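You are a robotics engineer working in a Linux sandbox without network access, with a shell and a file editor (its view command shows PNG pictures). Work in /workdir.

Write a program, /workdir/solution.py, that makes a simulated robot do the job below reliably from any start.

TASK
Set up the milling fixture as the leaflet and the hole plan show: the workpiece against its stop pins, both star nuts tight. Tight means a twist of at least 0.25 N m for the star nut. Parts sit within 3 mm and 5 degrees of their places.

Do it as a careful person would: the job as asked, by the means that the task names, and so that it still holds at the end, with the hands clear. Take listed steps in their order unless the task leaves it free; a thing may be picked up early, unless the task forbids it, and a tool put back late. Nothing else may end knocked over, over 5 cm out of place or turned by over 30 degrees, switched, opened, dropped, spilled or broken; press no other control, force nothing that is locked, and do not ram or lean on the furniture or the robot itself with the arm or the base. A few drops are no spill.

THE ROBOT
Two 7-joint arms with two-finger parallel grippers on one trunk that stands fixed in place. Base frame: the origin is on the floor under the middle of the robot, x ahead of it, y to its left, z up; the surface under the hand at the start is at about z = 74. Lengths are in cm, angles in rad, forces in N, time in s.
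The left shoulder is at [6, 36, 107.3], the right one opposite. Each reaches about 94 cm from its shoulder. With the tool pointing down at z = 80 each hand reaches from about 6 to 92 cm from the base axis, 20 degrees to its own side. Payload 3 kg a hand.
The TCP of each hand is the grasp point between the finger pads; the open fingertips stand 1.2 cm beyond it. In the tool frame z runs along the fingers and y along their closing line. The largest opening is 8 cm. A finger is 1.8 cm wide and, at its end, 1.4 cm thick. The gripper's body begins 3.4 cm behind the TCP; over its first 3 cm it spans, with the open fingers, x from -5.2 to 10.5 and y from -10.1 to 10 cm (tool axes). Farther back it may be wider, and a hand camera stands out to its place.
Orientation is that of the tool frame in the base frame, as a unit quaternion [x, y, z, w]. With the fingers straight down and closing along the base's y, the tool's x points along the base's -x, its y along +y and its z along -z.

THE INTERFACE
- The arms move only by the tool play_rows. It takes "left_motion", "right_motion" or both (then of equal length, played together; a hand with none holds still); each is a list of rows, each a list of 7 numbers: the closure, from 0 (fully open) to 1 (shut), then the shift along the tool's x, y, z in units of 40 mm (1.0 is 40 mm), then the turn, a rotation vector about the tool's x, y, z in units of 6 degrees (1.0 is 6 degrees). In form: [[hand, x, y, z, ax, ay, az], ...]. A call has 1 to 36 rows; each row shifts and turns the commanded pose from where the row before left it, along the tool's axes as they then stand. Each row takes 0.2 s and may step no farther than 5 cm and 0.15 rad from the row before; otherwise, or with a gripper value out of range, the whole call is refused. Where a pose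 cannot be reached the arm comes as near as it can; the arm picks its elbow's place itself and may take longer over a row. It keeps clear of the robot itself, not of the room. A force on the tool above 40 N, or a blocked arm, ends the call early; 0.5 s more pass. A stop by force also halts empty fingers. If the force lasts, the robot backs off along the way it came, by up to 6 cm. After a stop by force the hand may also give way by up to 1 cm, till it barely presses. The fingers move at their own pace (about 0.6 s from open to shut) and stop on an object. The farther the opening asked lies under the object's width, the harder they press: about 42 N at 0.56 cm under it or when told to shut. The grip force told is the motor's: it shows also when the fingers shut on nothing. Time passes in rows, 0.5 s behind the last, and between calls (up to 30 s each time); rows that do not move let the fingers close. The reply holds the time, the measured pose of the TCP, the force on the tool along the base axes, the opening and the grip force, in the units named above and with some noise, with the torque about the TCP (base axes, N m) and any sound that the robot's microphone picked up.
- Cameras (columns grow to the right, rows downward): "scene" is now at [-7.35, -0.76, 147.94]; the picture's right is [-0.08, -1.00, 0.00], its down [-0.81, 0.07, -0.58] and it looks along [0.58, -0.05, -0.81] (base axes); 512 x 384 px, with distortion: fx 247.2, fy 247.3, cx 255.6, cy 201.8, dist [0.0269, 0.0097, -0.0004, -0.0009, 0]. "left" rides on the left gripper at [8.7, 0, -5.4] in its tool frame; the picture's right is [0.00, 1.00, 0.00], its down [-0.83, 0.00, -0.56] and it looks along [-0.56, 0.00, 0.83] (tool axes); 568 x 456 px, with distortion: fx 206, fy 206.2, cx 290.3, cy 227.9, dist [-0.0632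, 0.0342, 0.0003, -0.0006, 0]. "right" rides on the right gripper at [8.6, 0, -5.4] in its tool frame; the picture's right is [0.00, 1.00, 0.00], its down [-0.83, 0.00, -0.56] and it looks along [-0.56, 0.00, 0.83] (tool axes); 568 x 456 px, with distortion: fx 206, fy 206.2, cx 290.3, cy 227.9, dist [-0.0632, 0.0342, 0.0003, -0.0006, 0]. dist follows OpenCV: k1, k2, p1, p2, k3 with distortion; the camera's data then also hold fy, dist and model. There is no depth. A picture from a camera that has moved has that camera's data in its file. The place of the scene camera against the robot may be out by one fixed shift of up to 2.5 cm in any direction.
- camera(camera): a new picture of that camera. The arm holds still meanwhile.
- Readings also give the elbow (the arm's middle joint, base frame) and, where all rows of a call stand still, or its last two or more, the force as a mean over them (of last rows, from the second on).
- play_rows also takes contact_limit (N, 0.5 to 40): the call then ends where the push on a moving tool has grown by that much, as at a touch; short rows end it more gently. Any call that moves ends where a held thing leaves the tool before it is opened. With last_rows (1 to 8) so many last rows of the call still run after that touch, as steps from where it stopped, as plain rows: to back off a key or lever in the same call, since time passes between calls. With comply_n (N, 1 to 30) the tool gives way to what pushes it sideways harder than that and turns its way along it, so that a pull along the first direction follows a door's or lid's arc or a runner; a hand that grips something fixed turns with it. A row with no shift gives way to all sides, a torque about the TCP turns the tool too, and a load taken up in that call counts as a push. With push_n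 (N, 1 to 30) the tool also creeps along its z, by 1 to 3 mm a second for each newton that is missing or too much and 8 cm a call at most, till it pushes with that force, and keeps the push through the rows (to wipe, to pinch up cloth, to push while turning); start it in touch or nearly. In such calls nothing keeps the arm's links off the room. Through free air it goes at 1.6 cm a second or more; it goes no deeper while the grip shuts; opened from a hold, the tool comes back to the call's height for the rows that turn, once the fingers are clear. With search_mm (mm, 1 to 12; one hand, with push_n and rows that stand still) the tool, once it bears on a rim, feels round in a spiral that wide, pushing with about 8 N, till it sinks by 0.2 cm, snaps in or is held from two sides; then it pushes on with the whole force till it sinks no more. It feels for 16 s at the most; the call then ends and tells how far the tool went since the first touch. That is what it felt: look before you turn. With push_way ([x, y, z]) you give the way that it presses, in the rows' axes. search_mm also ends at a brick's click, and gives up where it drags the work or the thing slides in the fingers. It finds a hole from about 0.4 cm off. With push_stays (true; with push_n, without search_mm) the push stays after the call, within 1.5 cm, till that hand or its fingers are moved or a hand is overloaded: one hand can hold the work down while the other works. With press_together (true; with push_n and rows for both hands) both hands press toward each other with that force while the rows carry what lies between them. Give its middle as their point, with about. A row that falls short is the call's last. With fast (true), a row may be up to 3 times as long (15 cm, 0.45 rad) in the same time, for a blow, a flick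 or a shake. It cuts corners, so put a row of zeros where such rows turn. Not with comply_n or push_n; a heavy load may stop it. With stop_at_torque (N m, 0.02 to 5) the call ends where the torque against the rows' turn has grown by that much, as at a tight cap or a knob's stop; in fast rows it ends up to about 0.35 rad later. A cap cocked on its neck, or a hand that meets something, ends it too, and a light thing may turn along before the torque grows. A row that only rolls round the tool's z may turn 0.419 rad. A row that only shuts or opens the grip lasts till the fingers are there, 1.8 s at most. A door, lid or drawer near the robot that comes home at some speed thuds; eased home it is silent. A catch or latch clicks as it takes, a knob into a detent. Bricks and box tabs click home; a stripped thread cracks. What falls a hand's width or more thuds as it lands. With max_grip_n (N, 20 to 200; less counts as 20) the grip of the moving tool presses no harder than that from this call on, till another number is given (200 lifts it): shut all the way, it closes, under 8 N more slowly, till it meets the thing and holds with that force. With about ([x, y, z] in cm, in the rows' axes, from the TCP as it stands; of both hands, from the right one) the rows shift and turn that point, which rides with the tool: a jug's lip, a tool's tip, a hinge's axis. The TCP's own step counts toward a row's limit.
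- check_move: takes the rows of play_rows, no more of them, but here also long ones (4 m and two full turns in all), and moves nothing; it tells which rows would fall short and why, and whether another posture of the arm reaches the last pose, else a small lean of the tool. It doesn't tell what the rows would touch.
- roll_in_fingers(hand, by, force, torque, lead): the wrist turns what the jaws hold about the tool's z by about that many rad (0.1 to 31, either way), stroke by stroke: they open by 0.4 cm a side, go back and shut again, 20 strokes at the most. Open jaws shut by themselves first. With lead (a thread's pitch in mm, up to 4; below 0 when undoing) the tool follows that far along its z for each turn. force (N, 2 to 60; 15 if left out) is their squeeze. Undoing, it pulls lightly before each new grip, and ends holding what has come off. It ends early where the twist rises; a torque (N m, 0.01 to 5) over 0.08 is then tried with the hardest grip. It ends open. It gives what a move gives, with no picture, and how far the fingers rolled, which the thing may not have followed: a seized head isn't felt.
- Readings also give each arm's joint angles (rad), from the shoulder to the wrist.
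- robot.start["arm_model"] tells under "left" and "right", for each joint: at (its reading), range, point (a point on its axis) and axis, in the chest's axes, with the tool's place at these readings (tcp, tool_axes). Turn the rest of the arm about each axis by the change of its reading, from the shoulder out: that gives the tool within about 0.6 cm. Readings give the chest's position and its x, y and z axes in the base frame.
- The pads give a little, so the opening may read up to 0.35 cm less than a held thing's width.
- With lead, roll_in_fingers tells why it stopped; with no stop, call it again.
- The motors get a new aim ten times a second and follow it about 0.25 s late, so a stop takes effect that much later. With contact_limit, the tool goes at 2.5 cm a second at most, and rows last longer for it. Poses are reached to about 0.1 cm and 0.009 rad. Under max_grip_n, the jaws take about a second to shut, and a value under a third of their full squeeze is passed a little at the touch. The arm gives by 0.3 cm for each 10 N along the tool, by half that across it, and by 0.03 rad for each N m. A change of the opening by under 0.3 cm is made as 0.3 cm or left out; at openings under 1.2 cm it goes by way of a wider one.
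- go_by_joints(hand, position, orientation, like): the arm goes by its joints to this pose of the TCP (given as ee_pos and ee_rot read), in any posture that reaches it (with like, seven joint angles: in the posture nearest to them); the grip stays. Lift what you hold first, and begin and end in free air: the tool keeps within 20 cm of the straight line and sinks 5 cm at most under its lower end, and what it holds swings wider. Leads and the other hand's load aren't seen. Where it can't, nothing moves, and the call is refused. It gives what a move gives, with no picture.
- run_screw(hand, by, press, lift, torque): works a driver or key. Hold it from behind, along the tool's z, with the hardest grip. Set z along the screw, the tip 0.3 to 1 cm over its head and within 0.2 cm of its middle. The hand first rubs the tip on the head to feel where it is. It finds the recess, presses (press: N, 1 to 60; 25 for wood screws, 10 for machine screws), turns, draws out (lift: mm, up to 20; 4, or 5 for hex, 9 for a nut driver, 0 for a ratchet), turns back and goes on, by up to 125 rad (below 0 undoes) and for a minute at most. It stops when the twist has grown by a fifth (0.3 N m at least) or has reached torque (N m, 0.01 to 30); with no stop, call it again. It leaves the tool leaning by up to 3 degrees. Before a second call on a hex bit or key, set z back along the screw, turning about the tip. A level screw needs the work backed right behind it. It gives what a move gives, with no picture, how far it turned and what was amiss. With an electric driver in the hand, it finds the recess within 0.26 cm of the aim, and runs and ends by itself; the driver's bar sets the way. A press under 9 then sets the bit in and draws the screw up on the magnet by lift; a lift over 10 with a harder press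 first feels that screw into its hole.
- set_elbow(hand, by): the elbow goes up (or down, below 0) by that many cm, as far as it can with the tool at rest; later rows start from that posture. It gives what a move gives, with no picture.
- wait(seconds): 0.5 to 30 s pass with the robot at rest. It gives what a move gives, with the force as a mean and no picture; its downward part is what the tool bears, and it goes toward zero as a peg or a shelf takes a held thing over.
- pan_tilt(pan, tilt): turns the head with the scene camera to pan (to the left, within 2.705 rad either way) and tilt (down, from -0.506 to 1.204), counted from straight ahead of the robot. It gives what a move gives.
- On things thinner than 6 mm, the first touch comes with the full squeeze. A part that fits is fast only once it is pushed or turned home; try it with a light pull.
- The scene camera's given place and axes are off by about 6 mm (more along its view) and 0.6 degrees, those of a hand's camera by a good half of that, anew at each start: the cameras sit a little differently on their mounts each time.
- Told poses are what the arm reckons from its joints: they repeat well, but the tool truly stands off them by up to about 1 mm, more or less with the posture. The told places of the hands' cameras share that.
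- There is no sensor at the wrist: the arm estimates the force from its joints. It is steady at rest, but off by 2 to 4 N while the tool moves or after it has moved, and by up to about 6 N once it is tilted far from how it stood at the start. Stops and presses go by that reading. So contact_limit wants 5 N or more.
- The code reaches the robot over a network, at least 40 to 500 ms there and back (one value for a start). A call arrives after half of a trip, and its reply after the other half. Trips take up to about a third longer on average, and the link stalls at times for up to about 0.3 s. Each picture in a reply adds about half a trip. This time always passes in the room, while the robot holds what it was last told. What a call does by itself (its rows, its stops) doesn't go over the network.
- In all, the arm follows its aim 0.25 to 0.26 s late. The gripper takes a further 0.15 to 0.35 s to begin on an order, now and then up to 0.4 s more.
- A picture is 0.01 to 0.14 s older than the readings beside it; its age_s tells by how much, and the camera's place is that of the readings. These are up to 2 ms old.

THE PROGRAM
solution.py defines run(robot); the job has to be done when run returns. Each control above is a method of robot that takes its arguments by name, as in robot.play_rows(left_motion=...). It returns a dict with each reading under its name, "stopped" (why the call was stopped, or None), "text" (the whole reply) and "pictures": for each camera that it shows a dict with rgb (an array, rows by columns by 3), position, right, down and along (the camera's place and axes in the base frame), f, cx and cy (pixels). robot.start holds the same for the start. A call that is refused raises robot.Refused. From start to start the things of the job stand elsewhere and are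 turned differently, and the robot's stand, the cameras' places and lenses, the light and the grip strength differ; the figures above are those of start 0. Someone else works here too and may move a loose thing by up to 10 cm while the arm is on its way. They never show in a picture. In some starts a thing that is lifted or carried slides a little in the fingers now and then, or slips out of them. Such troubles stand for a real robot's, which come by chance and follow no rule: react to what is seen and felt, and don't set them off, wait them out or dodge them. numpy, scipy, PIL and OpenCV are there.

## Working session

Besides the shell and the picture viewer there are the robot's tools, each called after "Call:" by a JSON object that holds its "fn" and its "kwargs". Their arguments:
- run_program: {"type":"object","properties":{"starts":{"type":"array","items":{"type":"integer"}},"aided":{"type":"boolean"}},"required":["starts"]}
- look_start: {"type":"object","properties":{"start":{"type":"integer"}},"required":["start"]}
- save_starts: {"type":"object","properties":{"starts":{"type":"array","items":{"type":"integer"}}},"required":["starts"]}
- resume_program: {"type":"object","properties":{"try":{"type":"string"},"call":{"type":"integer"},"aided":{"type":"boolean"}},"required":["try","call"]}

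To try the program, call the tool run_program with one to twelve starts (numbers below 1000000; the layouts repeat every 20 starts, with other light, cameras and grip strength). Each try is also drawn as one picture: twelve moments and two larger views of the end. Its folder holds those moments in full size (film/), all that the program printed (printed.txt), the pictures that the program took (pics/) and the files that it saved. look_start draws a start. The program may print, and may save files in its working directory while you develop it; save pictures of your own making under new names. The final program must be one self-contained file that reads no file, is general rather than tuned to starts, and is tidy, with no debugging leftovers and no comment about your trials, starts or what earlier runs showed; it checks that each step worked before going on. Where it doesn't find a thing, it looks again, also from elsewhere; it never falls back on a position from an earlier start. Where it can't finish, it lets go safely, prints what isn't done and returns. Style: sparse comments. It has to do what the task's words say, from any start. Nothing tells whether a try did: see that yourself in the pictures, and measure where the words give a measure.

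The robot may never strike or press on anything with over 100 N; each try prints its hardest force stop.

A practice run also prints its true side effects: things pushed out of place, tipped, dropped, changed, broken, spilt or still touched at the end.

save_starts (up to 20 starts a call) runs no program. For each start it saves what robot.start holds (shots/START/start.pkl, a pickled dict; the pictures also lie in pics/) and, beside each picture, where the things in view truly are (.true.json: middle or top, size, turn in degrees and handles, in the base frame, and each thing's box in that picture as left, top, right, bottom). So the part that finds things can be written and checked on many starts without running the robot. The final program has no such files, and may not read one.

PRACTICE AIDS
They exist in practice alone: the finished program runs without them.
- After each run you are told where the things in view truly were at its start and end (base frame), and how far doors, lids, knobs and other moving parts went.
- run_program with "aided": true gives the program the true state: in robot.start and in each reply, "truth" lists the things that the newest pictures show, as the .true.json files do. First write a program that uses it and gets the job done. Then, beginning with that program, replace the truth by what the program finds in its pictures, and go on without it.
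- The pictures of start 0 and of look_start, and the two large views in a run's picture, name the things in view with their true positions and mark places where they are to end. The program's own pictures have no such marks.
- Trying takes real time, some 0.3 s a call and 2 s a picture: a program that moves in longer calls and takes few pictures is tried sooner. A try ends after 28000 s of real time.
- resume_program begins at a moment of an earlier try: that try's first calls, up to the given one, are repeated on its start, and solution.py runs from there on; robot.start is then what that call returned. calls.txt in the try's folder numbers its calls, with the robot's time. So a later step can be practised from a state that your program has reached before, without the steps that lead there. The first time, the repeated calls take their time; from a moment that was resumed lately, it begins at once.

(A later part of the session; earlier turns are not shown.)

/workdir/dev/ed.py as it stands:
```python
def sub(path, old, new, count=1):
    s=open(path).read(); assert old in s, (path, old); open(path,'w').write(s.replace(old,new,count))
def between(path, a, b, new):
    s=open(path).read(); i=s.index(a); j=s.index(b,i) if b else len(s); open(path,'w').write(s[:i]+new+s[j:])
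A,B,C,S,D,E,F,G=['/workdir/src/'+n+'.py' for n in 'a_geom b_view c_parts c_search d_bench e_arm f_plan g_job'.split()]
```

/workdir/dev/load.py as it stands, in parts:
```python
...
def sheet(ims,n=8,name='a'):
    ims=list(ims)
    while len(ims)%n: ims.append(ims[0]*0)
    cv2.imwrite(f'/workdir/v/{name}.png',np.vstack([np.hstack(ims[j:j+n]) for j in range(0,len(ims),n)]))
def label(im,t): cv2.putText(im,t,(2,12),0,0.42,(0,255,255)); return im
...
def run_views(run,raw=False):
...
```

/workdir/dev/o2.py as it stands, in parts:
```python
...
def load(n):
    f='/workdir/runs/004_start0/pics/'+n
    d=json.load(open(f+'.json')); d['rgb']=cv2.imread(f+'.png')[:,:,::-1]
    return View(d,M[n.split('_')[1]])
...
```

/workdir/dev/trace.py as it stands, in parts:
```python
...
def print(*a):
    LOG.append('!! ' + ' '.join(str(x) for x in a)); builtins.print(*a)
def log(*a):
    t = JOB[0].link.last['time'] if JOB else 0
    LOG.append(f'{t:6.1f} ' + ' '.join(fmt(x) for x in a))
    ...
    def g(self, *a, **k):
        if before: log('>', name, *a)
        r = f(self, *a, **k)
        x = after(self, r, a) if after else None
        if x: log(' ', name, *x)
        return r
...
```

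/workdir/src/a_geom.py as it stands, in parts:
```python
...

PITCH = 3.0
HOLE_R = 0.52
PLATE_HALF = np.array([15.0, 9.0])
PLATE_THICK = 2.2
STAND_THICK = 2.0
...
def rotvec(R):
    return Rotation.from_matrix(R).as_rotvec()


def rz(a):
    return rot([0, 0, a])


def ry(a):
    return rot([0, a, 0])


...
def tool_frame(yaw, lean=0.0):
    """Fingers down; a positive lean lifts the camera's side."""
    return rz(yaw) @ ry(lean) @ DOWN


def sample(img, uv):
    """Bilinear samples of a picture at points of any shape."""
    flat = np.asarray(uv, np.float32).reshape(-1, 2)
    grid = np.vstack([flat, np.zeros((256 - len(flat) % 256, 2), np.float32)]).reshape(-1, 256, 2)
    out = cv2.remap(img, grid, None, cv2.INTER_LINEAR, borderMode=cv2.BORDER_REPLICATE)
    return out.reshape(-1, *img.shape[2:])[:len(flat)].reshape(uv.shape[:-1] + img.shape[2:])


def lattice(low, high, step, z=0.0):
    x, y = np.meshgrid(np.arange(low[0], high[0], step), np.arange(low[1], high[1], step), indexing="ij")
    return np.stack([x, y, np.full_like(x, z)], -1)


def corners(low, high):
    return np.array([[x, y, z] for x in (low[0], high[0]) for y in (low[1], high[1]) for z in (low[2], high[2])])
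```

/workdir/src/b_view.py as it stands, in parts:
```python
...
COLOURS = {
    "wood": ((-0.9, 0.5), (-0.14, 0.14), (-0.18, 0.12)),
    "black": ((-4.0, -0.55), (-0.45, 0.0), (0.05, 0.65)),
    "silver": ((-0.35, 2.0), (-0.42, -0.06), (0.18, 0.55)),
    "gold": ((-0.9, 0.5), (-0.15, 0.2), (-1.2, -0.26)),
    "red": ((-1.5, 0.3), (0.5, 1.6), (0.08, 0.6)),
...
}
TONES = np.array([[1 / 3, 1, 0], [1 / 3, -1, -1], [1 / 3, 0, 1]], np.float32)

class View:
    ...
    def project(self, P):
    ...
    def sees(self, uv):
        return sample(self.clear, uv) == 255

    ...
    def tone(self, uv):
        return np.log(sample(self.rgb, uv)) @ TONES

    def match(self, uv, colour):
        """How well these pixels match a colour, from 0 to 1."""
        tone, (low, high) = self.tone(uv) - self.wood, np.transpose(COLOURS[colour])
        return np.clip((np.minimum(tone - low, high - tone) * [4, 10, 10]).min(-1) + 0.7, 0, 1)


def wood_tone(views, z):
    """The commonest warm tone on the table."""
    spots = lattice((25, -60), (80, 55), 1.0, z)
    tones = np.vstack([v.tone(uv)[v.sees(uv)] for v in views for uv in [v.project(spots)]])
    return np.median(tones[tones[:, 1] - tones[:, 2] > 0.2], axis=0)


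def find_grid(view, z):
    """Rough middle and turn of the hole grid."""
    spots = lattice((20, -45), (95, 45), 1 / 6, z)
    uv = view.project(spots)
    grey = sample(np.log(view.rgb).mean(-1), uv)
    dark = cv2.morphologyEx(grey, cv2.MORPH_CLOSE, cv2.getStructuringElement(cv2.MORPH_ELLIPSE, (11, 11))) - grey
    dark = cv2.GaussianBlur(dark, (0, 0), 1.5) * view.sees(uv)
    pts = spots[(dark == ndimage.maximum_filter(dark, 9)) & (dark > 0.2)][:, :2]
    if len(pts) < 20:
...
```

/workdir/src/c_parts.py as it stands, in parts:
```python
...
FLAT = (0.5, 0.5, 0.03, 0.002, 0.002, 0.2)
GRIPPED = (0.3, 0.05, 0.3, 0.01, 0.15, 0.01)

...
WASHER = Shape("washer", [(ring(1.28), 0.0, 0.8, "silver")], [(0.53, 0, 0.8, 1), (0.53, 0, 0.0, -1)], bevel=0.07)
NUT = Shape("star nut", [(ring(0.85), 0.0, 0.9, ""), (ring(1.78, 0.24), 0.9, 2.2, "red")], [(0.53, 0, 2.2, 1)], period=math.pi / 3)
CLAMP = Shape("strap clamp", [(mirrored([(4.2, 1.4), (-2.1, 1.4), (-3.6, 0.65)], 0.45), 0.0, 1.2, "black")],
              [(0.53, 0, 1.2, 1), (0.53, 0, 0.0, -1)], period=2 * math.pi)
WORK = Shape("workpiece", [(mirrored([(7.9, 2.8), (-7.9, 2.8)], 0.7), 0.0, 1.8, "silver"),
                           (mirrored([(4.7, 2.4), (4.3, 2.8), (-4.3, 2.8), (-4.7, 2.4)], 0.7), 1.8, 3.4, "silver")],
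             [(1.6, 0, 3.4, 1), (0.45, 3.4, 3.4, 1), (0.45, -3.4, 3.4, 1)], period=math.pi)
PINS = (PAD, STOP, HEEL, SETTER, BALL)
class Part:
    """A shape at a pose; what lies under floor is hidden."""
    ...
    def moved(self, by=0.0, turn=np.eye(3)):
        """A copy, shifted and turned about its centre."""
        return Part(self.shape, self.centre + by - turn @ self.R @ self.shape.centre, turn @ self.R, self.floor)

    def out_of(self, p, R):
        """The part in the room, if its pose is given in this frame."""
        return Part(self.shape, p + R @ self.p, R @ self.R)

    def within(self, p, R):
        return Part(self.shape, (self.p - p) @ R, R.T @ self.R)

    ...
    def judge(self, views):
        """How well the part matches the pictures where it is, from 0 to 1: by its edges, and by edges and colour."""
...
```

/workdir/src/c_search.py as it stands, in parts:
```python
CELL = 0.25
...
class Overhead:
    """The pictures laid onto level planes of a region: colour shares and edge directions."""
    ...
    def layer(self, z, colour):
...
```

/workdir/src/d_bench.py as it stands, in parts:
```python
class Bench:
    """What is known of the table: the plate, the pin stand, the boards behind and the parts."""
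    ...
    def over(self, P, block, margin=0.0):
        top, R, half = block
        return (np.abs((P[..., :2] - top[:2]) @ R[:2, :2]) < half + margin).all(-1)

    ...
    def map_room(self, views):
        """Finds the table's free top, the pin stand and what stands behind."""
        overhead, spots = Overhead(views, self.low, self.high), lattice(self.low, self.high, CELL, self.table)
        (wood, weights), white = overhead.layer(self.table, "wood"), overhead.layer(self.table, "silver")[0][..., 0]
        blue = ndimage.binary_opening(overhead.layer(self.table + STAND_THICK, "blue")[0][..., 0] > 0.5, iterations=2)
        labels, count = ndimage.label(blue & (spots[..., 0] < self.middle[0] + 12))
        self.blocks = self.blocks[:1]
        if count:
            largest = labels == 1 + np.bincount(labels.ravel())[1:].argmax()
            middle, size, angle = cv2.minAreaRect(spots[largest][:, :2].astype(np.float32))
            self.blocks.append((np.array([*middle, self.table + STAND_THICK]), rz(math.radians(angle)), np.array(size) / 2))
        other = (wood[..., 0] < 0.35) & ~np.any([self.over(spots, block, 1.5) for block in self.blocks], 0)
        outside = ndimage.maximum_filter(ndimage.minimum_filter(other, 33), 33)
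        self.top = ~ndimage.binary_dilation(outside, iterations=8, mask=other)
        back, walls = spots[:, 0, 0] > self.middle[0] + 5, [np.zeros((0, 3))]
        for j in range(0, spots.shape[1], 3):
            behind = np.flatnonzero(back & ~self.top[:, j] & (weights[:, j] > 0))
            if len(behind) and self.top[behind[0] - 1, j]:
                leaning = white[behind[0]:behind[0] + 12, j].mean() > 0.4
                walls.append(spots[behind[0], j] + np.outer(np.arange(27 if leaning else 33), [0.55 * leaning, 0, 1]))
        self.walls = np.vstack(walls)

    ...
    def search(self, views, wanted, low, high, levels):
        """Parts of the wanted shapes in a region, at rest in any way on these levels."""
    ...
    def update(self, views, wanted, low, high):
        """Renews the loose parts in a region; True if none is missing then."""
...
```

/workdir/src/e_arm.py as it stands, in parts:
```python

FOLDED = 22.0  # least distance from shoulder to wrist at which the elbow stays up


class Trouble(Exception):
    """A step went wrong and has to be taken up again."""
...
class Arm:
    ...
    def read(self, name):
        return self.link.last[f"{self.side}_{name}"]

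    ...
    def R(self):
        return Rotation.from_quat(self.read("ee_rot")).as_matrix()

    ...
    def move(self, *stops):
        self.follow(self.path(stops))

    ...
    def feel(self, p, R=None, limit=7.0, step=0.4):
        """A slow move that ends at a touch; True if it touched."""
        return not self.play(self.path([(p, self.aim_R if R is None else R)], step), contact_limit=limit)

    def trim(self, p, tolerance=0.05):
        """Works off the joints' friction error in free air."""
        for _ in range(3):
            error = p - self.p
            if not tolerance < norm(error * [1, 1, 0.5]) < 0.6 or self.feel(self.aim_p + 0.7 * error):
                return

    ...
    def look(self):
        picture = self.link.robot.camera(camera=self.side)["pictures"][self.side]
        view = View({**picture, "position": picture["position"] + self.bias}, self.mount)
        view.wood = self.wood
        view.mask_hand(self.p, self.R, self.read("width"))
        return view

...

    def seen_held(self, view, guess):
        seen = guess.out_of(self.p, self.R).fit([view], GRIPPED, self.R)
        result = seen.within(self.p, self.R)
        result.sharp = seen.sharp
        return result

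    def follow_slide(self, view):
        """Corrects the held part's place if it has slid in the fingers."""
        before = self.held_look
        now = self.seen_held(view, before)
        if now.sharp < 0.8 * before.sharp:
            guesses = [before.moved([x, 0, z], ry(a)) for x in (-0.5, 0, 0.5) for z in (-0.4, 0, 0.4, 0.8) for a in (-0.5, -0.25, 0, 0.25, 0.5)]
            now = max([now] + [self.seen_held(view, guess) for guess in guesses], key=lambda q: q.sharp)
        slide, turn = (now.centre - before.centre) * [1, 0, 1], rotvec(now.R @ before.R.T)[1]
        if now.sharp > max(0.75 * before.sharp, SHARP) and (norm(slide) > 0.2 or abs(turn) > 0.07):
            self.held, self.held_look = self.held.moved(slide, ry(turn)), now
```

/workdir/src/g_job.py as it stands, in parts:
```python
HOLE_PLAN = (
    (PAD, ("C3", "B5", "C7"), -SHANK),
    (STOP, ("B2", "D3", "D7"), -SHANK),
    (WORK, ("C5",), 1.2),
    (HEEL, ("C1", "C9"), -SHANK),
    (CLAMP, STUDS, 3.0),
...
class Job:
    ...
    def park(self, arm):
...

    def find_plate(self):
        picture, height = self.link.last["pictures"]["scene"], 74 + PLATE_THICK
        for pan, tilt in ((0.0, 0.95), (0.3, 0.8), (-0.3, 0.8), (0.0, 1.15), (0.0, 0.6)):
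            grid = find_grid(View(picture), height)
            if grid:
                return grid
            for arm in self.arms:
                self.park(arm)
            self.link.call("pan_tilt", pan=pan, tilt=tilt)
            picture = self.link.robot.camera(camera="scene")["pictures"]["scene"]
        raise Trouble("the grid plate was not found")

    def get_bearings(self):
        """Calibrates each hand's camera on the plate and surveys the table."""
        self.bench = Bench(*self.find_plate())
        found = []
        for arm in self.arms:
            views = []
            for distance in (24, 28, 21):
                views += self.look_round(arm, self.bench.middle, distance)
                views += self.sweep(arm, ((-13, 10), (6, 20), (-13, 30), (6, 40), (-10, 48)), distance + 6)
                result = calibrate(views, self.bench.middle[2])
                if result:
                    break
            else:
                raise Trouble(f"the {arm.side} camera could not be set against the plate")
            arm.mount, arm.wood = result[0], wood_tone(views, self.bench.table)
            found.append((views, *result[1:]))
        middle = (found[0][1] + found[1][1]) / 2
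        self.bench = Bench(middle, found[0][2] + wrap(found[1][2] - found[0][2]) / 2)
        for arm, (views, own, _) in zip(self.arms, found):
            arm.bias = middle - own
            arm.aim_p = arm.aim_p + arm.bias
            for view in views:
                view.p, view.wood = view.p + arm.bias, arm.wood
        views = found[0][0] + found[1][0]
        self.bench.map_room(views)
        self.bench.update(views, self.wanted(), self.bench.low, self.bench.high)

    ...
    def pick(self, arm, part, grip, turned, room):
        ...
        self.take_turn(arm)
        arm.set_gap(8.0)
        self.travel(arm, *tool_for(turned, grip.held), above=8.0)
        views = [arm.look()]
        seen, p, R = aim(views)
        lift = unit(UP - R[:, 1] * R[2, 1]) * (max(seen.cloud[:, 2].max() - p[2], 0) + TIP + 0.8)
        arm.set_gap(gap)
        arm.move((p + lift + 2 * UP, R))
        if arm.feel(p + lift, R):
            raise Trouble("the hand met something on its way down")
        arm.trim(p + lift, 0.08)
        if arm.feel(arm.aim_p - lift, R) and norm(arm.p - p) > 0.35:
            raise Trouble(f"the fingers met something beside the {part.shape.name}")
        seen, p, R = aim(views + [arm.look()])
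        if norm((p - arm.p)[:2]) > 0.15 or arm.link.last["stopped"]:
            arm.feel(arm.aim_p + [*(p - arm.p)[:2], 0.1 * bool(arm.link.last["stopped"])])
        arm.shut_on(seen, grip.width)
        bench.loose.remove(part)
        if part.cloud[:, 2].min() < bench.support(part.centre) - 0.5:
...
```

View /workdir/v/a.png

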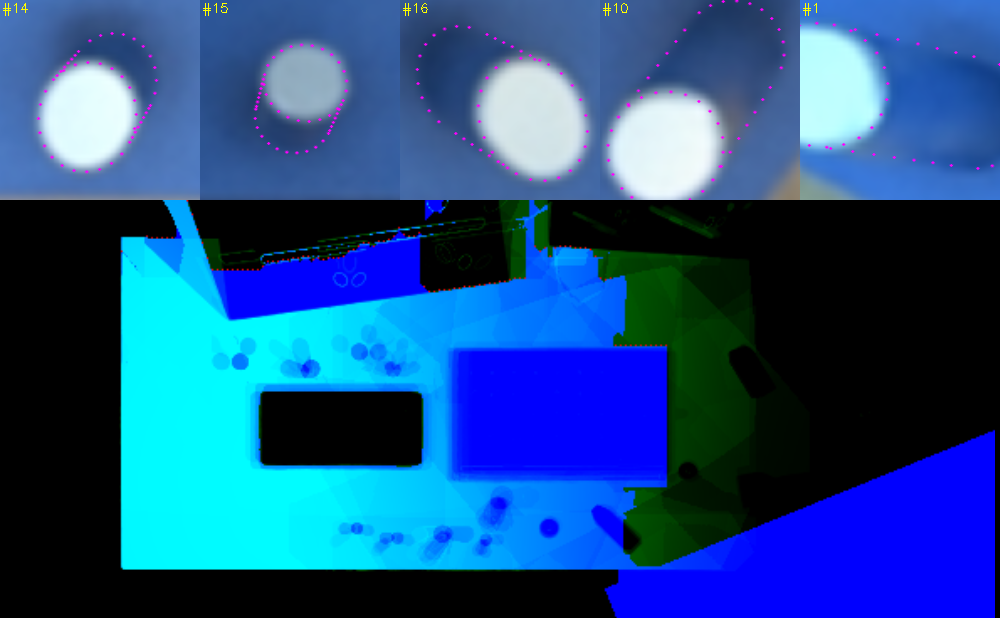

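View /workdir/v/b.png

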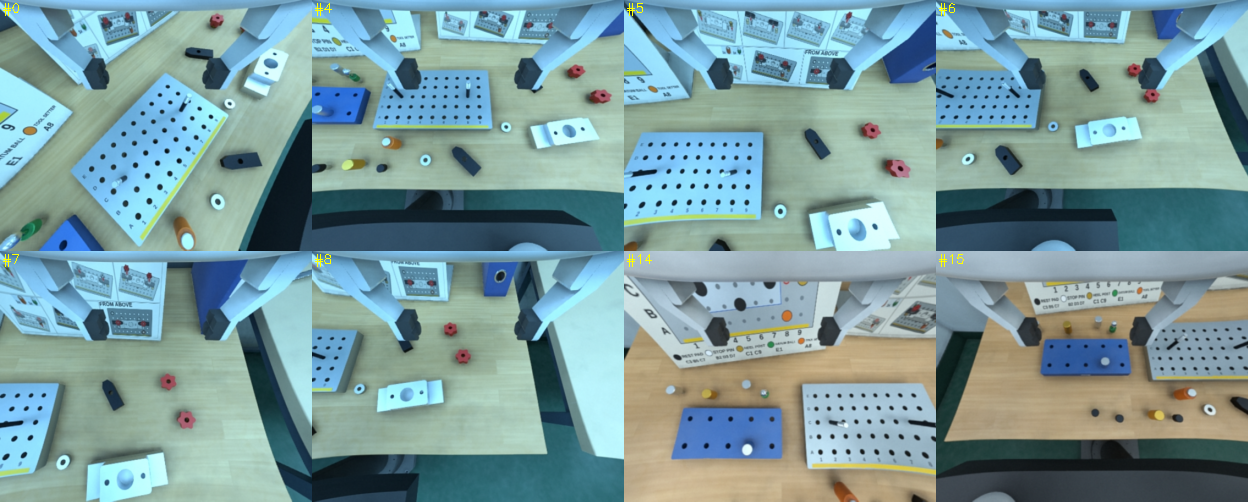

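```bash
cd /workdir && ./why 015_start24 'hand met' 4 1 2; grep -h '!!' runs/015*/log.txt | sort | uniq -c; ./why 015_start29 '> run_down' 0 22 | cut -c1-200
```

```text
 121.2 > install <rest pad [42.59 -4.97 74.75] t0 h-90 s0.00 e0.00>
 121.2 > pick left <rest pad [56.07 33.30 74.05] t0 h-2 s0.62 e0.75r> grip([0.00 0.00 2.95] c0.00 True) <rest pad [56.07 33.30 74.05] t0 h-90 s0.00 e0.00> 2.76
 126.7 track (#24) <rest pad [56.05 33.26 74.05] t0 h-2 s0.70 e0.81r>
 130.6 left {contact_limit:7.00} (55.97 33.26 80.41) (0.40 1.80 -0.40) w 3.64 TOUCH r4
!! the hand met something on its way down; trying again
 132.1 > hunt left [55.99 33.25 80.35]
 149.6 update (#25 #26 #27 #28) True 
 149.6 > pick left <rest pad [56.05 33.31 74.05] t0 h1 s0.85 e0.88r> grip([0.00 0.00 2.95] c0.00 True) <rest pad [56.05 33.31 74.05] t0 h-90 s0.00 e0.00> 2.78
 156.3 track (#29) <rest pad [56.06 33.28 74.05] t0 h1 s0.67 e0.79r>
 160.6 left {contact_limit:7.00} (56.01 33.30 79.41) (-1.30 1.50 0.70) w 3.69 TOUCH r6
!! the hand met something on its way down; trying again
 161.8 > hunt left [56.03 33.29 79.35]
      1 !! Stopped: the grid plate was not found. Not done: rest pad C3, rest pad B5, rest pad C7, stop pin B2, stop pin D3, stop pin D7, workpiece C5, heel post C1, heel post C9, strap clamp C2, strap clamp C8, washer C2, washer C8, star nut C2, star nut C8, tool setter A8, datum ball E1
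      1 !! Stopped: the workpiece could not be put in. Not done: workpiece C5, heel post C1, heel post C9, strap clamp C2, strap clamp C8, washer C2, washer C8, star nut C2, star nut C8, tool setter A8, datum ball E1
      1 !! the datum ball is not where it was; trying again
      2 !! the hand met something on its way down; trying again
      1 !! the heel post is not where it was; trying again
      1 !! the left arm did not get through; trying again
      1 !! the star nut is not where it was; trying again
      4 !! the stop pin is not where it was; trying again
      1 !! the stop pin slipped out; trying again
      1 !! the washer slipped out; trying again
      7 !! the workpiece is not seen in its place; trying again
      1 !! the workpiece slipped out; trying again
 714.5 > run_down right <star nut [55.37 -1.03 81.17] t0 h75 s0.00 e0.00>
 714.5 > lower right <star nut [55.37 -1.03 82.17] t0 h75 s0.00 e0.00> 0.00 True
 721.1 slide #114 [0.16 0.05 0.22] -2.29 0.73 SLID [0.16 0.00 0.22] -2.29 0.73
 723.8 slide #115 [-0.03 0.02 -0.03] 0.04 0.80
 728.8 right {contact_limit:7.00} (55.39 -0.69 84.69) (1.00 2.10 -0.90) w 3.38 TOUCH r4
 728.8 lower <star nut [55.37 -0.90 82.20] t0 h75 s0.00 e0.00> R(y75 l2) q (0.40 0.52 0.23 1.98 -0.22 0.70 -0.53)
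 732.6 roll_in_fingers right {by:25.00 torque:0.45 lead:1.25} (55.46 -0.96 84.64) (0.30 -3.30 -1.20) w 3.43 the force on the tool passed its limit at 40 N (the readings fingers rolled:0.192 strokes:1
 804.0 roll_in_fingers right {by:25.00 torque:0.45 lead:1.25} (55.45 -0.99 84.48) (0.40 1.30 0.00) w 5.30 fingers rolled:18.5 strokes:7
 872.2 roll_in_fingers right {by:25.00 torque:0.45 lead:1.25} (55.53 -0.96 84.27) (-1.80 0.50 0.40) w 5.20 fingers rolled:15.708 strokes:6
 900.5 roll_in_fingers right {by:25.00 torque:0.45 lead:1.25} (55.48 -0.98 84.16) (0.30 0.30 -0.30) w 5.20 the twist at the wrist rose to the torque asked for fingers rolled:2.356 strokes:3
 902.1 right {} (55.48 -0.98 84.16) (0.20 0.30 -0.50) w 6.00 
 903.5 right {} (55.44 -0.96 90.18) (0.50 1.20 1.00) w 6.00 
 905.2 right {} (55.43 -0.96 90.18) (0.40 1.80 0.50) w 8.01 
 905.2 at_goal True <star nut [55.37 -1.02 81.18] t0 h34 s0.78 e0.80> [-0.01 0.02 0.00]
 905.2 > install <star nut [55.36 -19.03 81.17] t0 h-90 s0.00 e0.00>
 905.2 > pick right <star nut [71.95 -54.87 73.98] t0 h2 s0.84 e0.89r> grip([0.00 0.00 2.35] c0.00 True) <star nut [71.95 -54.87 73.98] t0 h2 s0.00 e0.00> 2.95
 910.5 right {} (71.90 -54.88 84.31) (0.50 -0.80 0.50) w 8.01 
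 910.5 track (#117) <star nut [71.95 -54.88 73.98] t0 h2 s0.71 e0.88r>
 913.3 right {} (71.92 -54.83 80.24) (1.00 0.70 1.70) w 5.51 
 915.2 right {contact_limit:7.00} (71.88 -54.82 78.24) (0.60 -1.40 0.90) w 5.51 
 917.2 right {contact_limit:7.00} (71.92 -54.83 76.28) (0.20 1.10 0.90) w 5.51 
 917.2 track (#117 #118) <star nut [71.96 -54.86 74.01] t0 h2 s0.64 e0.83r>
 920.0 right {} (71.97 -54.86 76.32) (0.30 -0.80 1.90) w 3.42 
```

```bash
cd /workdir && cat > dev/held.py <<'EOF'
import re
SH={s.name:s for s in PINS+(WASHER,NUT,CLAMP,WORK)}
def held_cases(run):
    """(shut view, later views, held part)"""
    V,S=run_views(run); out=[]; cur=None
    num=lambda s:np.array([float(x) for x in s.split()])
    lines=open(f'/workdir/runs/{run}/log.txt').read().split('\n'); last=None
    for l in lines:
        m=re.search(r'track \(.*#(\d+)\) <',l)
        if m: last=int(m[1]); tr=re.findall(r'<([a-z ]+) \[([^\]]*)\] t(\d+) h(-?\d+)',l)
        if ' shut_on ' in l and last is not None and len(tr)>=1:
            n,p,t,h=tr[-1]
            if int(t)>10: cur=None; continue
            v=V[last+1]; part=Part(SH[n],num(p),rz(math.radians(int(h))))
            held=part.within(*v.tool); held=held.moved(-held.centre*[0,1,0])
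            cur=dict(run=run,shut=last+1,held=held,later=[],V=V); out.append(cur); last=None
        m=re.search(r' slide #(\d+)',l)
        if m and cur: cur['later'].append(int(m[1]))
        if 'hand_over' in l: cur=None
    return [c for c in out if c['later']]
EOF
cat > dev/t18.py <<'EOF'
exec(open('/workdir/dev/load.py').read()); exec(open('/workdir/dev/held.py').read())
for c in held_cases('015_start29'):
    V=c['V']; v=V[c['shut']]
    def fit(v,g,fr):
        q=g.out_of(*v.tool).fit([v],fr,v.tool[1]); r=q.within(*v.tool); r.sharp=q.sharp; return r
    b=fit(v,fit(v,c['held'],(2,0.1,2,0.02,0.05,0.05)),(2,0.1,2,0.02,0.05,0.05))
    s=f"{b.shape.name:12s}"
    for k in c['later'][:2]:
        n=max((fit(V[k],fit(V[k],b.moved([x,0,z]),(2,0.1,2,0.02,0.05,0.02)),(2,0.1,2,0.02,0.05,0.02)) for x,z in ((0,0),(0,0.3),(0.3,0))),key=lambda q:q.sharp)
        s+=f" #{k} {n.centre-b.centre} {math.degrees(rotvec(n.R@b.R.T)[1]):.1f} {n.sharp:.2f}"
    print(s,f'{b.sharp:.2f}')
EOF
python3 dev/t18.py
```

```text
rest pad     #21 [-0.07 -0.07  0.03] 0.1 0.74 #22 [-0.05 -0.04 -0.  ] 0.2 0.76 0.75
rest pad     #27 [-0.    0.08 -0.01] -0.1 0.80 #28 [ 0.    0.06 -0.02] -0.1 0.76 0.69
rest pad     #33 [-0.12  0.07  0.01] -0.4 0.86 #34 [-0.05  0.1   0.03] -0.1 0.79 0.79
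stop pin     #39 [-0.14  0.04  0.12] 2.7 0.77 #40 [-0.09  0.05  0.03] 2.8 0.56 0.57
stop pin     #45 [ 0.04 -0.02 -0.03] 0.4 0.67 #46 [ 0.03 -0.02 -0.05] 0.4 0.58 0.70
stop pin     #51 [-0.11  0.01 -0.07] 0.1 0.66 #52 [-0.02  0.01  0.06] 0.2 0.54 0.52
workpiece    #57 [-0.07  0.23 -0.04] -0.2 0.63 #58 [0.04 0.29 0.02] -0.1 0.63 0.64
heel post    #63 [ 0.03 -0.   -0.04] -0.1 0.77 #64 [-0.28 -0.02  0.12] 3.9 0.57 0.77
strap clamp  #84 [ 0.1  -0.01  0.19] 1.8 0.74 #85 [ 0.14 -0.04  0.05] 2.2 0.73 0.70
strap clamp  #90 [ 0.11 -0.2  -0.19] 1.4 0.74 #91 [ 0.01 -0.19 -0.12] 1.1 0.75 0.74
washer       #96 [0.27 0.   0.12] 0.2 0.77 #97 [0.27 0.04 0.14] -0.3 0.72 0.77
washer       #102 [ 0.09  0.03 -0.07] 0.7 0.79 #103 [ 0.08  0.02 -0.06] 0.6 0.75 0.70
star nut     #114 [ 0.13 -0.03  0.25] -2.8 0.79 #115 [ 0.07 -0.03  0.24] -3.1 0.80 0.80
star nut     #120 [ 0.03 -0.02 -0.04] 0.1 0.74 #121 [ 0.04 -0.03 -0.09] 0.4 0.78 0.86
tool setter  #126 [-0.2   0.04 -0.01] -1.4 0.75 #127 [-0.84  0.03  0.25] -3.2 0.42 0.73
datum ball   #132 [ 0.07  0.03 -0.12] 2.4 0.63 #133 [ 0.06  0.02 -0.17] 1.1 0.68 0.65
```

```bash
cd /workdir && python3 - <<'EOF'
exec(open('dev/ed.py').read())
sub(C,"GRIPPED = (0.3, 0.05, 0.3, 0.01, 0.15, 0.01)","GRIPPED = (0.3, 0.05, 0.04, 0.01, 0.04, 0.01)")
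between(E,"    def seen_held(self, view, guess):",None,'''    def seen_held(self, view, guess):
        seen = guess.out_of(self.p, self.R).fit([view], GRIPPED, self.R @ SIGHT)
        result = seen.within(self.p, self.R)
        result.sharp = seen.sharp
        return result

    def follow_slide(self, view):
        """Corrects the held part's place if it has slid in the fingers; True if it has."""
        before = self.held_look
        still = before.out_of(self.p, self.R).judge([view])[0]
        now = self.seen_held(view, before)
        for turns in ((0.0,), (-0.45, -0.22, 0.22, 0.45)):
            if now.sharp < 0.75 * before.sharp:
                guesses = [before.moved(SIGHT[:, 0] * s, ry(a)) for s in (-0.6, -0.3, 0.0, 0.3, 0.6, 0.9) for a in turns]
                now = max([now] + [self.seen_held(view, guess) for guess in guesses], key=lambda q: q.sharp)
        slide, turn = (now.centre - before.centre) * [1, 0, 1], rotvec(now.R @ before.R.T)[1]
        if now.sharp < max(0.75 * before.sharp, 1.3 * still) or (abs(slide @ SIGHT[:, 0]) < 0.1 and abs(turn) < 0.12):
            return False
        self.held, self.held_look = self.held.moved(slide, ry(turn)), now
        return True
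''')
sub(E,"FOLDED = 22.0  # least distance from shoulder to wrist at which the elbow stays up\n","FOLDED = 22.0  # least distance from shoulder to wrist at which the elbow stays up\nSIGHT = ry(-0.98)  # tool axes, turned so that z runs from the camera to the fingers\n")
EOF
cat > dev/t19.py <<'EOF'
exec(open('/workdir/dev/load.py').read()); exec(open('/workdir/dev/held.py').read())
print(SIGHT)
class FA(Arm):
    def __init__(s): pass
    p=property(lambda s:s.v.tool[0]); R=property(lambda s:s.v.tool[1])
rng=np.random.default_rng(0); n=0; errs=[]
for run in sorted(os.listdir('runs')):
    if run[:3] not in ('014','015') or run in('015_start26',): continue
    for c in held_cases(run):
        V=c['V']; a=FA(); a.v=V[c['shut']]; look=a.seen_held(a.v,c['held']); n+=1
        for j,k in enumerate(c['later'][:2]):
            a.held,a.held_look=c['held'],look; a.v=V[k]
            if a.follow_slide(V[k]): print(run,look.shape.name,j,k,a.held.centre-c['held'].centre,round(math.degrees(rotvec(a.held.R@c['held'].R.T)[1]),1),round(look.sharp,2),round(a.held_look.sharp,2),round(look.out_of(a.p,a.R).judge([V[k]])[0],2))
        k=c['later'][0]; a.v=V[k]; ang=rng.uniform(0,6.28); d=rng.uniform(0.15,0.5)*np.array([math.cos(ang),0,math.sin(ang)]); t=rng.normal(0,0.06)
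        a.held=c['held'].moved(d,ry(t)); a.held_look=look.moved(d,ry(t)); a.held_look.sharp=look.sharp
        r=a.follow_slide(V[k]); errs.append([r,*((a.held.p-c['held'].p)@SIGHT),*(d@SIGHT),math.degrees(rotvec(a.held.R@c['held'].R.T)[1])])
errs=np.array(errs); print(n); big=np.abs(errs[:,4])>0.15
print('detected',errs[big,0].mean(),big.sum(),'rms',np.sqrt((errs[big]**2).mean(0)))
print(errs[big&(errs[:,0]==0)])
EOF
python3 dev/t19.py
```

```text
[[ 0.56  0.   -0.83]
 [ 0.    1.    0.  ]
 [ 0.83  0.    0.56]]
014_start0 stop pin 0 60 [0.1  0.   0.15] -0.6 0.52 0.7 0.3
014_start0 stop pin 1 61 [0.09 0.   0.15] -0.9 0.52 0.69 0.29
014_start8 strap clamp 0 83 [-0.09  0.   -0.13] 0.8 0.68 0.72 0.37
014_start8 strap clamp 1 84 [-0.07  0.   -0.09] 0.8 0.68 0.76 0.38
015_start21 heel post 1 81 [0.06 0.   0.1 ] 0.4 0.75 0.64 0.34
015_start21 strap clamp 1 87 [0.07 0.   0.12] -0.4 0.66 0.55 0.18
015_start21 strap clamp 0 92 [-0.12  0.   -0.15] 1.2 0.75 0.73 0.35
015_start21 strap clamp 1 93 [-0.12  0.   -0.15] 0.9 0.75 0.68 0.4
015_start21 datum ball 0 128 [0.08 0.   0.11] -0.4 0.55 0.61 0.36
015_start21 datum ball 1 129 [0.11 0.   0.16] -0.3 0.55 0.51 0.34
015_start24 rest pad 1 38 [0.06 0.   0.09] 0.1 0.57 0.69 0.29
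015_start24 stop pin 0 49 [0.06 0.   0.09] 1.0 0.4 0.71 0.33
015_start24 stop pin 1 50 [0.07 0.   0.12] 2.1 0.4 0.56 0.24
015_start24 stop pin 0 68 [0.08 0.   0.1 ] -0.3 0.61 0.64 0.19
015_start29 stop pin 0 51 [-0.06  0.   -0.1 ] 0.0 0.52 0.68 0.34
015_start29 strap clamp 0 84 [0.11 0.   0.18] 1.8 0.56 0.7 0.34
015_start29 strap clamp 1 85 [0.08 0.   0.11] 1.6 0.56 0.72 0.4
015_start29 washer 0 96 [0.14 0.   0.21] -0.6 0.72 0.76 0.09
015_start29 washer 1 97 [0.15 0.   0.22] -0.9 0.72 0.72 0.12
015_start29 star nut 0 114 [0.15 0.   0.23] -2.0 0.59 0.75 0.14
015_start29 star nut 1 115 [0.12 0.   0.19] -1.9 0.59 0.72 0.11
015_start29 tool setter 0 126 [-0.09  0.   -0.09] -0.8 0.72 0.63 0.37
015_start34 rest pad 1 34 [0.07 0.   0.1 ] 0.4 0.6 0.48 0.33
015_start34 stop pin 0 45 [0.1  0.   0.14] -0.0 0.5 0.62 0.29
015_start34 stop pin 1 46 [0.08 0.   0.12] 0.9 0.5 0.64 0.33
015_start36 tool setter 0 111 [0.09 0.   0.11] 2.0 0.62 0.73 0.36
015_start39 strap clamp 0 81 [0.12 0.   0.15] -0.7 0.77 0.72 0.41
015_start39 strap clamp 1 82 [0.14 0.   0.17] -0.7 0.77 0.76 0.42
147
detected 0.8686868686868687 99 rms [0.93 0.15 0.   0.22 0.32 0.   0.23 2.41]
[[ 0.    0.43  0.    0.17  0.38  0.    0.2   3.4 ]
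 [ 0.   -0.17  0.    0.06 -0.15  0.    0.04 -2.  ]
 [ 0.    0.34  0.   -0.18  0.33  0.   -0.18  0.29]
 [ 0.   -0.2   0.   -0.17 -0.19  0.   -0.18 -0.81]
 [ 0.    0.27  0.    0.03  0.38  0.   -0.04 -3.59]
 [ 0.    0.16  0.   -0.3   0.16  0.   -0.31 -0.17]
 [ 0.   -0.52  0.   -0.34 -0.28  0.   -0.42 -6.95]
 [ 0.    0.33  0.    0.07  0.32  0.    0.09  1.44]
 [ 0.   -0.16  0.    0.11 -0.18  0.    0.13  2.21]
 [ 0.    0.24  0.   -0.3   0.25  0.   -0.31 -1.17]
 [ 0.    0.22  0.   -0.39  0.24  0.   -0.41 -0.85]
 [ 0.    0.32  0.   -0.42  0.23  0.   -0.27  3.41]
 [ 0.   -0.4   0.    0.19 -0.43  0.    0.24  3.96]]
```

```bash
cd /workdir && python3 - <<'EOF'
exec(open('dev/ed.py').read())
sub(C,"GRIPPED = (0.3, 0.05, 0.04, 0.01, 0.04, 0.01)","GRIPPED = (0.3, 0.05, 0.1, 0.01, 0.04, 0.01)")
sub(E,"if now.sharp < max(0.75 * before.sharp, 1.3 * still)","if now.sharp < max(0.7 * before.sharp, 1.3 * still)")
EOF
python3 dev/t19.py
```

```text
[[ 0.56  0.   -0.83]
 [ 0.    1.    0.  ]
 [ 0.83  0.    0.56]]
014_start0 stop pin 0 60 [0.09 0.   0.16] -0.6 0.51 0.7 0.3
014_start0 stop pin 1 61 [0.06 0.   0.18] -0.8 0.51 0.69 0.28
014_start8 strap clamp 0 83 [-0.11  0.   -0.12] 0.7 0.68 0.73 0.37
014_start8 strap clamp 1 84 [-0.09  0.   -0.07] 0.7 0.68 0.76 0.38
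015_start21 heel post 1 81 [0.05 0.   0.11] 0.5 0.75 0.62 0.36
015_start21 strap clamp 1 87 [0.06 0.   0.13] -0.6 0.67 0.56 0.17
015_start21 strap clamp 0 92 [-0.14  0.   -0.13] 0.9 0.76 0.73 0.37
015_start21 strap clamp 1 93 [-0.16  0.   -0.12] 0.6 0.76 0.7 0.42
015_start21 datum ball 0 128 [0.08 0.   0.11] -0.5 0.54 0.63 0.37
015_start21 datum ball 1 129 [0.12 0.   0.15] -0.3 0.54 0.53 0.34
015_start24 rest pad 0 37 [0.03 0.   0.1 ] -0.3 0.58 0.65 0.39
015_start24 rest pad 1 38 [0.04 0.   0.11] 0.1 0.58 0.65 0.31
015_start24 stop pin 0 49 [0.06 0.   0.14] 1.0 0.37 0.68 0.23
015_start24 stop pin 1 50 [0.08 0.   0.17] 1.9 0.37 0.48 0.22
015_start24 stop pin 0 68 [0.1  0.   0.08] -0.3 0.6 0.64 0.23
015_start29 stop pin 0 51 [-0.07  0.   -0.09] -0.0 0.52 0.67 0.33
015_start29 strap clamp 0 84 [0.1  0.   0.19] 1.7 0.57 0.71 0.33
015_start29 strap clamp 1 85 [0.08 0.   0.1 ] 1.6 0.57 0.72 0.4
015_start29 washer 0 96 [0.15 0.   0.21] -0.6 0.73 0.76 0.09
015_start29 washer 1 97 [0.16 0.   0.22] -0.8 0.73 0.71 0.12
015_start29 star nut 0 114 [0.14 0.   0.23] -2.1 0.59 0.73 0.13
015_start29 star nut 1 115 [0.11 0.   0.2 ] -2.0 0.59 0.74 0.13
015_start29 tool setter 0 126 [-0.16  0.   -0.03] -0.3 0.74 0.72 0.36
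015_start34 rest pad 1 34 [0.04 0.   0.08] 11.9 0.55 0.45 0.31
015_start34 stop pin 1 40 [0.07 0.   0.08] 0.2 0.54 0.57 0.29
015_start34 stop pin 0 45 [0.11 0.   0.13] -0.0 0.54 0.63 0.29
015_start34 stop pin 1 46 [0.1 0.  0.1] 0.8 0.54 0.65 0.34
015_start36 rest pad 0 33 [0.01 0.   0.02] 11.7 0.78 0.55 0.36
015_start36 tool setter 0 111 [0.09 0.   0.09] 3.3 0.63 0.68 0.37
015_start39 strap clamp 0 81 [0.15 0.   0.12] -0.3 0.76 0.7 0.42
015_start39 strap clamp 1 82 [0.17 0.   0.13] -0.2 0.76 0.73 0.42
147
detected 0.9292929292929293 99 rms [0.96 0.15 0.   0.2  0.32 0.   0.23 2.67]
[[ 0.   -0.17  0.    0.06 -0.15  0.    0.04 -2.  ]
 [ 0.   -0.2   0.   -0.17 -0.19  0.   -0.18 -0.81]
 [ 0.    0.16  0.   -0.3   0.16  0.   -0.31 -0.17]
 [ 0.   -0.52  0.   -0.34 -0.28  0.   -0.42 -6.95]
 [ 0.    0.33  0.    0.07  0.32  0.    0.09  1.44]
 [ 0.    0.24  0.   -0.3   0.25  0.   -0.31 -1.17]
 [ 0.    0.22  0.   -0.39  0.24  0.   -0.41 -0.85]]
```

```bash
cd /workdir && python3 - <<'EOF'
exec(open('dev/ed.py').read())
between(E,"        now = self.seen_held(view, before)\n        for turns","        self.held, self.held_look = self.held.moved(slide",'''        now = max((self.seen_held(view, before.moved(SIGHT[:, 0] * s)) for s in (0.0, -0.3, 0.3, -0.6, 0.6, 0.9)), key=lambda q: q.sharp)
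        slide, turn = (now.centre - before.centre) * [1, 0, 1], rotvec(now.R @ before.R.T)[1]
        if now.sharp < max(0.7 * before.sharp, 1.3 * still) or abs(slide @ SIGHT[:, 0]) < 0.1:
            return False
''')
sub(E,'''    def trim(self, p, tolerance=0.05):''','''    def approach(self, p, R):
        """A slow move through air that should be free; one touch may be a false alarm."""
        if self.feel(p, R, limit=10.0) and self.feel(p, R):
            raise Trouble("the hand met something on its way")

    def trim(self, p, tolerance=0.05):''')
between(B,"def wood_tone(views, z):","def find_grid",'''def wood_tone(views, middle, yaw):
    """The median tone of the table round the plate."""
    spots = lattice(-PLATE_HALF - 9, PLATE_HALF + 9, 1.0, -PLATE_THICK)
    spots = middle + spots[(np.abs(spots[..., :2]) > PLATE_HALF + 3).any(-1)] @ rz(yaw).T
    return np.median(np.vstack([v.tone(uv)[v.sees(uv)] for v in views for uv in [v.project(spots)]]), axis=0)


''')
sub(G,"wood_tone(views, self.bench.table)","wood_tone(views, *result[1:])")
between(D,"        blue = ndimage.binary_opening(","        outside = ndimage",'''        blue = overhead.layer(self.table + STAND_THICK, "blue")[0][..., 0] > 0.5
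        self.blocks = self.blocks[:1]
        for patch in patches(blue & (spots[..., 0] < self.middle[0] + 12)):
            middle, size, angle = cv2.minAreaRect(spots[patch][:, :2].astype(np.float32))
            if 4 < min(size) < 14 and 10 < max(size) < 30:
                self.blocks.append((np.array([*middle, self.table + STAND_THICK]), rz(math.radians(angle)), np.array(size) / 2))
                break
        other = ~patches((wood[..., 0] > 0.35) | np.any([self.over(spots, block, 1.5) for block in self.blocks], 0))[0]
''')
sub(A,"def corners(low, high):",'''def patches(mask):
    """The few largest connected patches of a mask, the largest first."""
    labels = ndimage.label(ndimage.binary_opening(np.pad(mask, 2, "edge"), iterations=2)[2:-2, 2:-2])[0]
    return [labels == k + 1 for k in np.argsort(-np.bincount(labels.ravel())[1:])[:4]]


def corners(low, high):''')
between(G,"    def find_plate(self):","    def get_bearings",'''    def find_plate(self):
        arm = self.arms[0]
        self.park(self.other(arm))
        for x, y, z in ((40, -5, 97), (40, 15, 97), (40, -25, 97), (52, -5, 97), (52, 15, 99), (52, -25, 99), (36, -5, 102)):
            arm.move((np.array([x, y, z], float), tool_frame(0.0, 0.15)))
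            grid = find_grid(arm.look(), TABLE + PLATE_THICK)
            if grid:
                return grid
        raise Trouble("the grid plate was not found")

''')
sub(A,"PITCH = 3.0\n","TABLE = 74.0\nPITCH = 3.0\n")
sub(G,'''        if arm.feel(p + lift, R):
            raise Trouble("the hand met something on its way down")
''','''        arm.approach(p + lift, R)
''')
EOF
cat > dev/t20.py <<'EOF'
exec(open('/workdir/dev/load.py').read())
ims=[]
for run in sys.argv[1:]:
    V,S=run_views(run); views=V[:18]
    for side in ('right','left'):
        vs=[v for v in views if v.side==side]; w=wood_tone(vs,S['middle'],S['yaw']); print(run,side,vs[0].wood,w)
        for v in vs: v.wood=w
    b=Bench(S['middle'],S['yaw']); b.map_room(views); print(b.blocks[1:] and (b.blocks[1][0],b.blocks[1][2]))
    want={s:len(h) for s,h,_ in HOLE_PLAN}; t=time.time()
    print(b.update(views,want,b.low,b.high),round(time.time()-t),sorted([(round(q.score,2),q.shape.name) for q in b.loose])[:3])
    wood=Overhead(views,b.low,b.high).layer(74,'wood')[0][...,0]; top=(b.top*255).astype(np.uint8)
    im=np.dstack([top,(wood*255).astype(np.uint8),top*0])
    for w in b.walls:
        if w[2]<74.2: k=((w[:2]-b.low)/CELL).astype(int); cv2.circle(im,(int(k[1]),int(k[0])),1,(0,0,255),-1)
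    ims.append(np.ascontiguousarray(im[::-1,::-1][:248,:592])); del V,views
sheet(ims,2)
EOF
python3 dev/t20.py 015_start30 015_start21 015_start24 015_start29 015_start34 015_start36 015_start39 014_start3
```

```text
015_start30 right [ 4.79 -0.   -0.56] [ 5.1  -0.16 -0.11]
015_start30 left [ 5.04  0.11 -0.24] [ 5.04  0.11 -0.23]
(array([43.39, 16.5 , 76.03]), array([12.,  5.]))
False 28 [(np.float64(0.33), 'washer'), (np.float64(0.56), 'tool setter'), (np.float64(0.57), 'stop pin')]
015_start21 right [ 4.89  0.1  -0.23] [ 4.91  0.09 -0.23]
015_start21 left [ 5.01  0.12 -0.24] [ 5.02  0.11 -0.23]
(array([43.35, 16.75, 75.99]), array([11.75,  5.12]))
True 21 [(np.float64(0.52), 'datum ball'), (np.float64(0.54), 'heel post'), (np.float64(0.55), 'stop pin')]
015_start24 right [ 4.91  0.09 -0.24] [ 4.89  0.09 -0.25]
015_start24 left [ 5.    0.06 -0.23] [ 4.99  0.06 -0.23]
(array([43.46, 26.38, 76.05]), array([12.12,  5.12]))
True 21 [(np.float64(0.54), 'stop pin'), (np.float64(0.55), 'stop pin'), (np.float64(0.59), 'rest pad')]
015_start29 right [ 4.84  0.09 -0.3 ] [ 4.84  0.1  -0.3 ]
015_start29 left [ 4.8   0.11 -0.35] [ 4.82  0.11 -0.35]
(array([56.01, 20.98, 75.97]), array([11.94,  5.07]))
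True 21 [(np.float64(0.54), 'datum ball'), (np.float64(0.55), 'stop pin'), (np.float64(0.57), 'heel post')]
015_start34 right [ 5.02  0.06 -0.24] [ 5.01  0.06 -0.23]
015_start34 left [ 5.09  0.09 -0.22] [ 5.08  0.09 -0.22]
(array([68.4 , 16.75, 76.05]), array([11.75,  5.  ]))
True 19 [(np.float64(0.51), 'heel post'), (np.float64(0.54), 'heel post'), (np.float64(0.56), 'rest pad')]
015_start36 right [ 4.85  0.11 -0.28] [ 4.85  0.11 -0.28]
015_start36 left [ 4.71  0.1  -0.25] [ 4.74  0.1  -0.26]
(array([53.53, 22.  , 76.09]), array([ 5.05, 11.56]))
True 19 [(np.float64(0.54), 'datum ball'), (np.float64(0.56), 'stop pin'), (np.float64(0.57), 'stop pin')]
015_start39 right [ 4.87  0.08 -0.27] [ 4.9   0.08 -0.26]
015_start39 left [ 4.76  0.05 -0.26] [ 4.81  0.05 -0.26]
(array([44.29, 14.75, 75.99]), array([11.84,  5.12]))
True 20 [(np.float64(0.58), 'stop pin'), (np.float64(0.62), 'heel post'), (np.float64(0.63), 'stop pin')]
014_start3 right [ 4.93  0.09 -0.27] [ 4.93  0.09 -0.27]
014_start3 left [ 4.85  0.08 -0.26] [ 4.86  0.08 -0.26]
(array([53.47, 31.75, 76.01]), array([11.75,  5.  ]))
True 19 [(np.float64(0.52), 'tool setter'), (np.float64(0.57), 'heel post'), (np.float64(0.6), 'datum ball')]
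```

View /workdir/v/a.png

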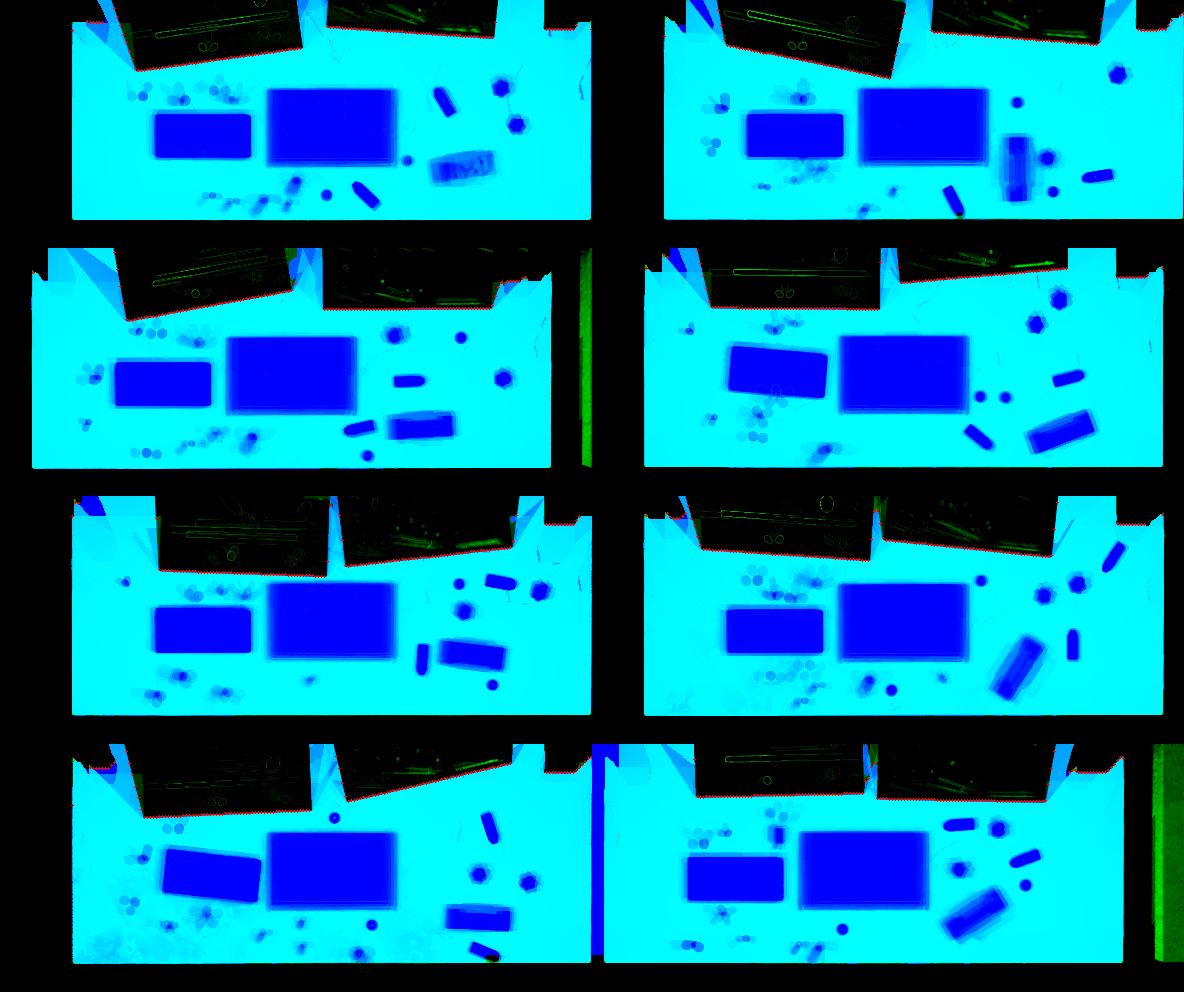

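```bash
cd /workdir && python3 - <<'EOF'
exec(open('dev/ed.py').read())
between(B,"        tone, (low, high) = self.tone(uv)","def wood_tone",'''        rgb, (low, high) = sample(self.rgb, uv), np.transpose(COLOURS[colour])
        tone, glare = np.log(rgb) @ TONES - self.wood, (rgb[..., 2] > GLARE) & (rgb[..., 0] > 0.6 * GLARE)
        return np.where(glare, colour == "silver", np.clip((np.minimum(tone - low, high - tone) * [4, 10, 10]).min(-1) + 0.7, 0, 1))


''')
sub(B,"TONES = np.array","GLARE = 252.0\nTONES = np.array")
EOF
sed -i 's/sorted(\[(round(q.score,2),q.shape.name) for q in b.loose\])\[:3\]/sorted([(round(float(q.score),2),q.shape.name) for q in b.loose])[:int(os.environ.get("N",3))]/' dev/t20.py; N=17 python3 dev/t20.py 015_start30
```

```text
015_start30 right [ 4.79 -0.   -0.56] [ 5.1  -0.16 -0.11]
015_start30 left [ 5.04  0.11 -0.24] [ 5.04  0.11 -0.23]
(array([43.39, 16.5 , 76.03]), array([12.,  5.]))
True 20 [(0.57, 'stop pin'), (0.59, 'stop pin'), (0.61, 'datum ball'), (0.63, 'heel post'), (0.63, 'tool setter'), (0.65, 'heel post'), (0.66, 'rest pad'), (0.67, 'star nut'), (0.69, 'rest pad'), (0.69, 'workpiece'), (0.7, 'rest pad'), (0.7, 'star nut'), (0.7, 'strap clamp'), (0.73, 'stop pin'), (0.8, 'washer'), (0.81, 'strap clamp'), (0.84, 'washer')]
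```

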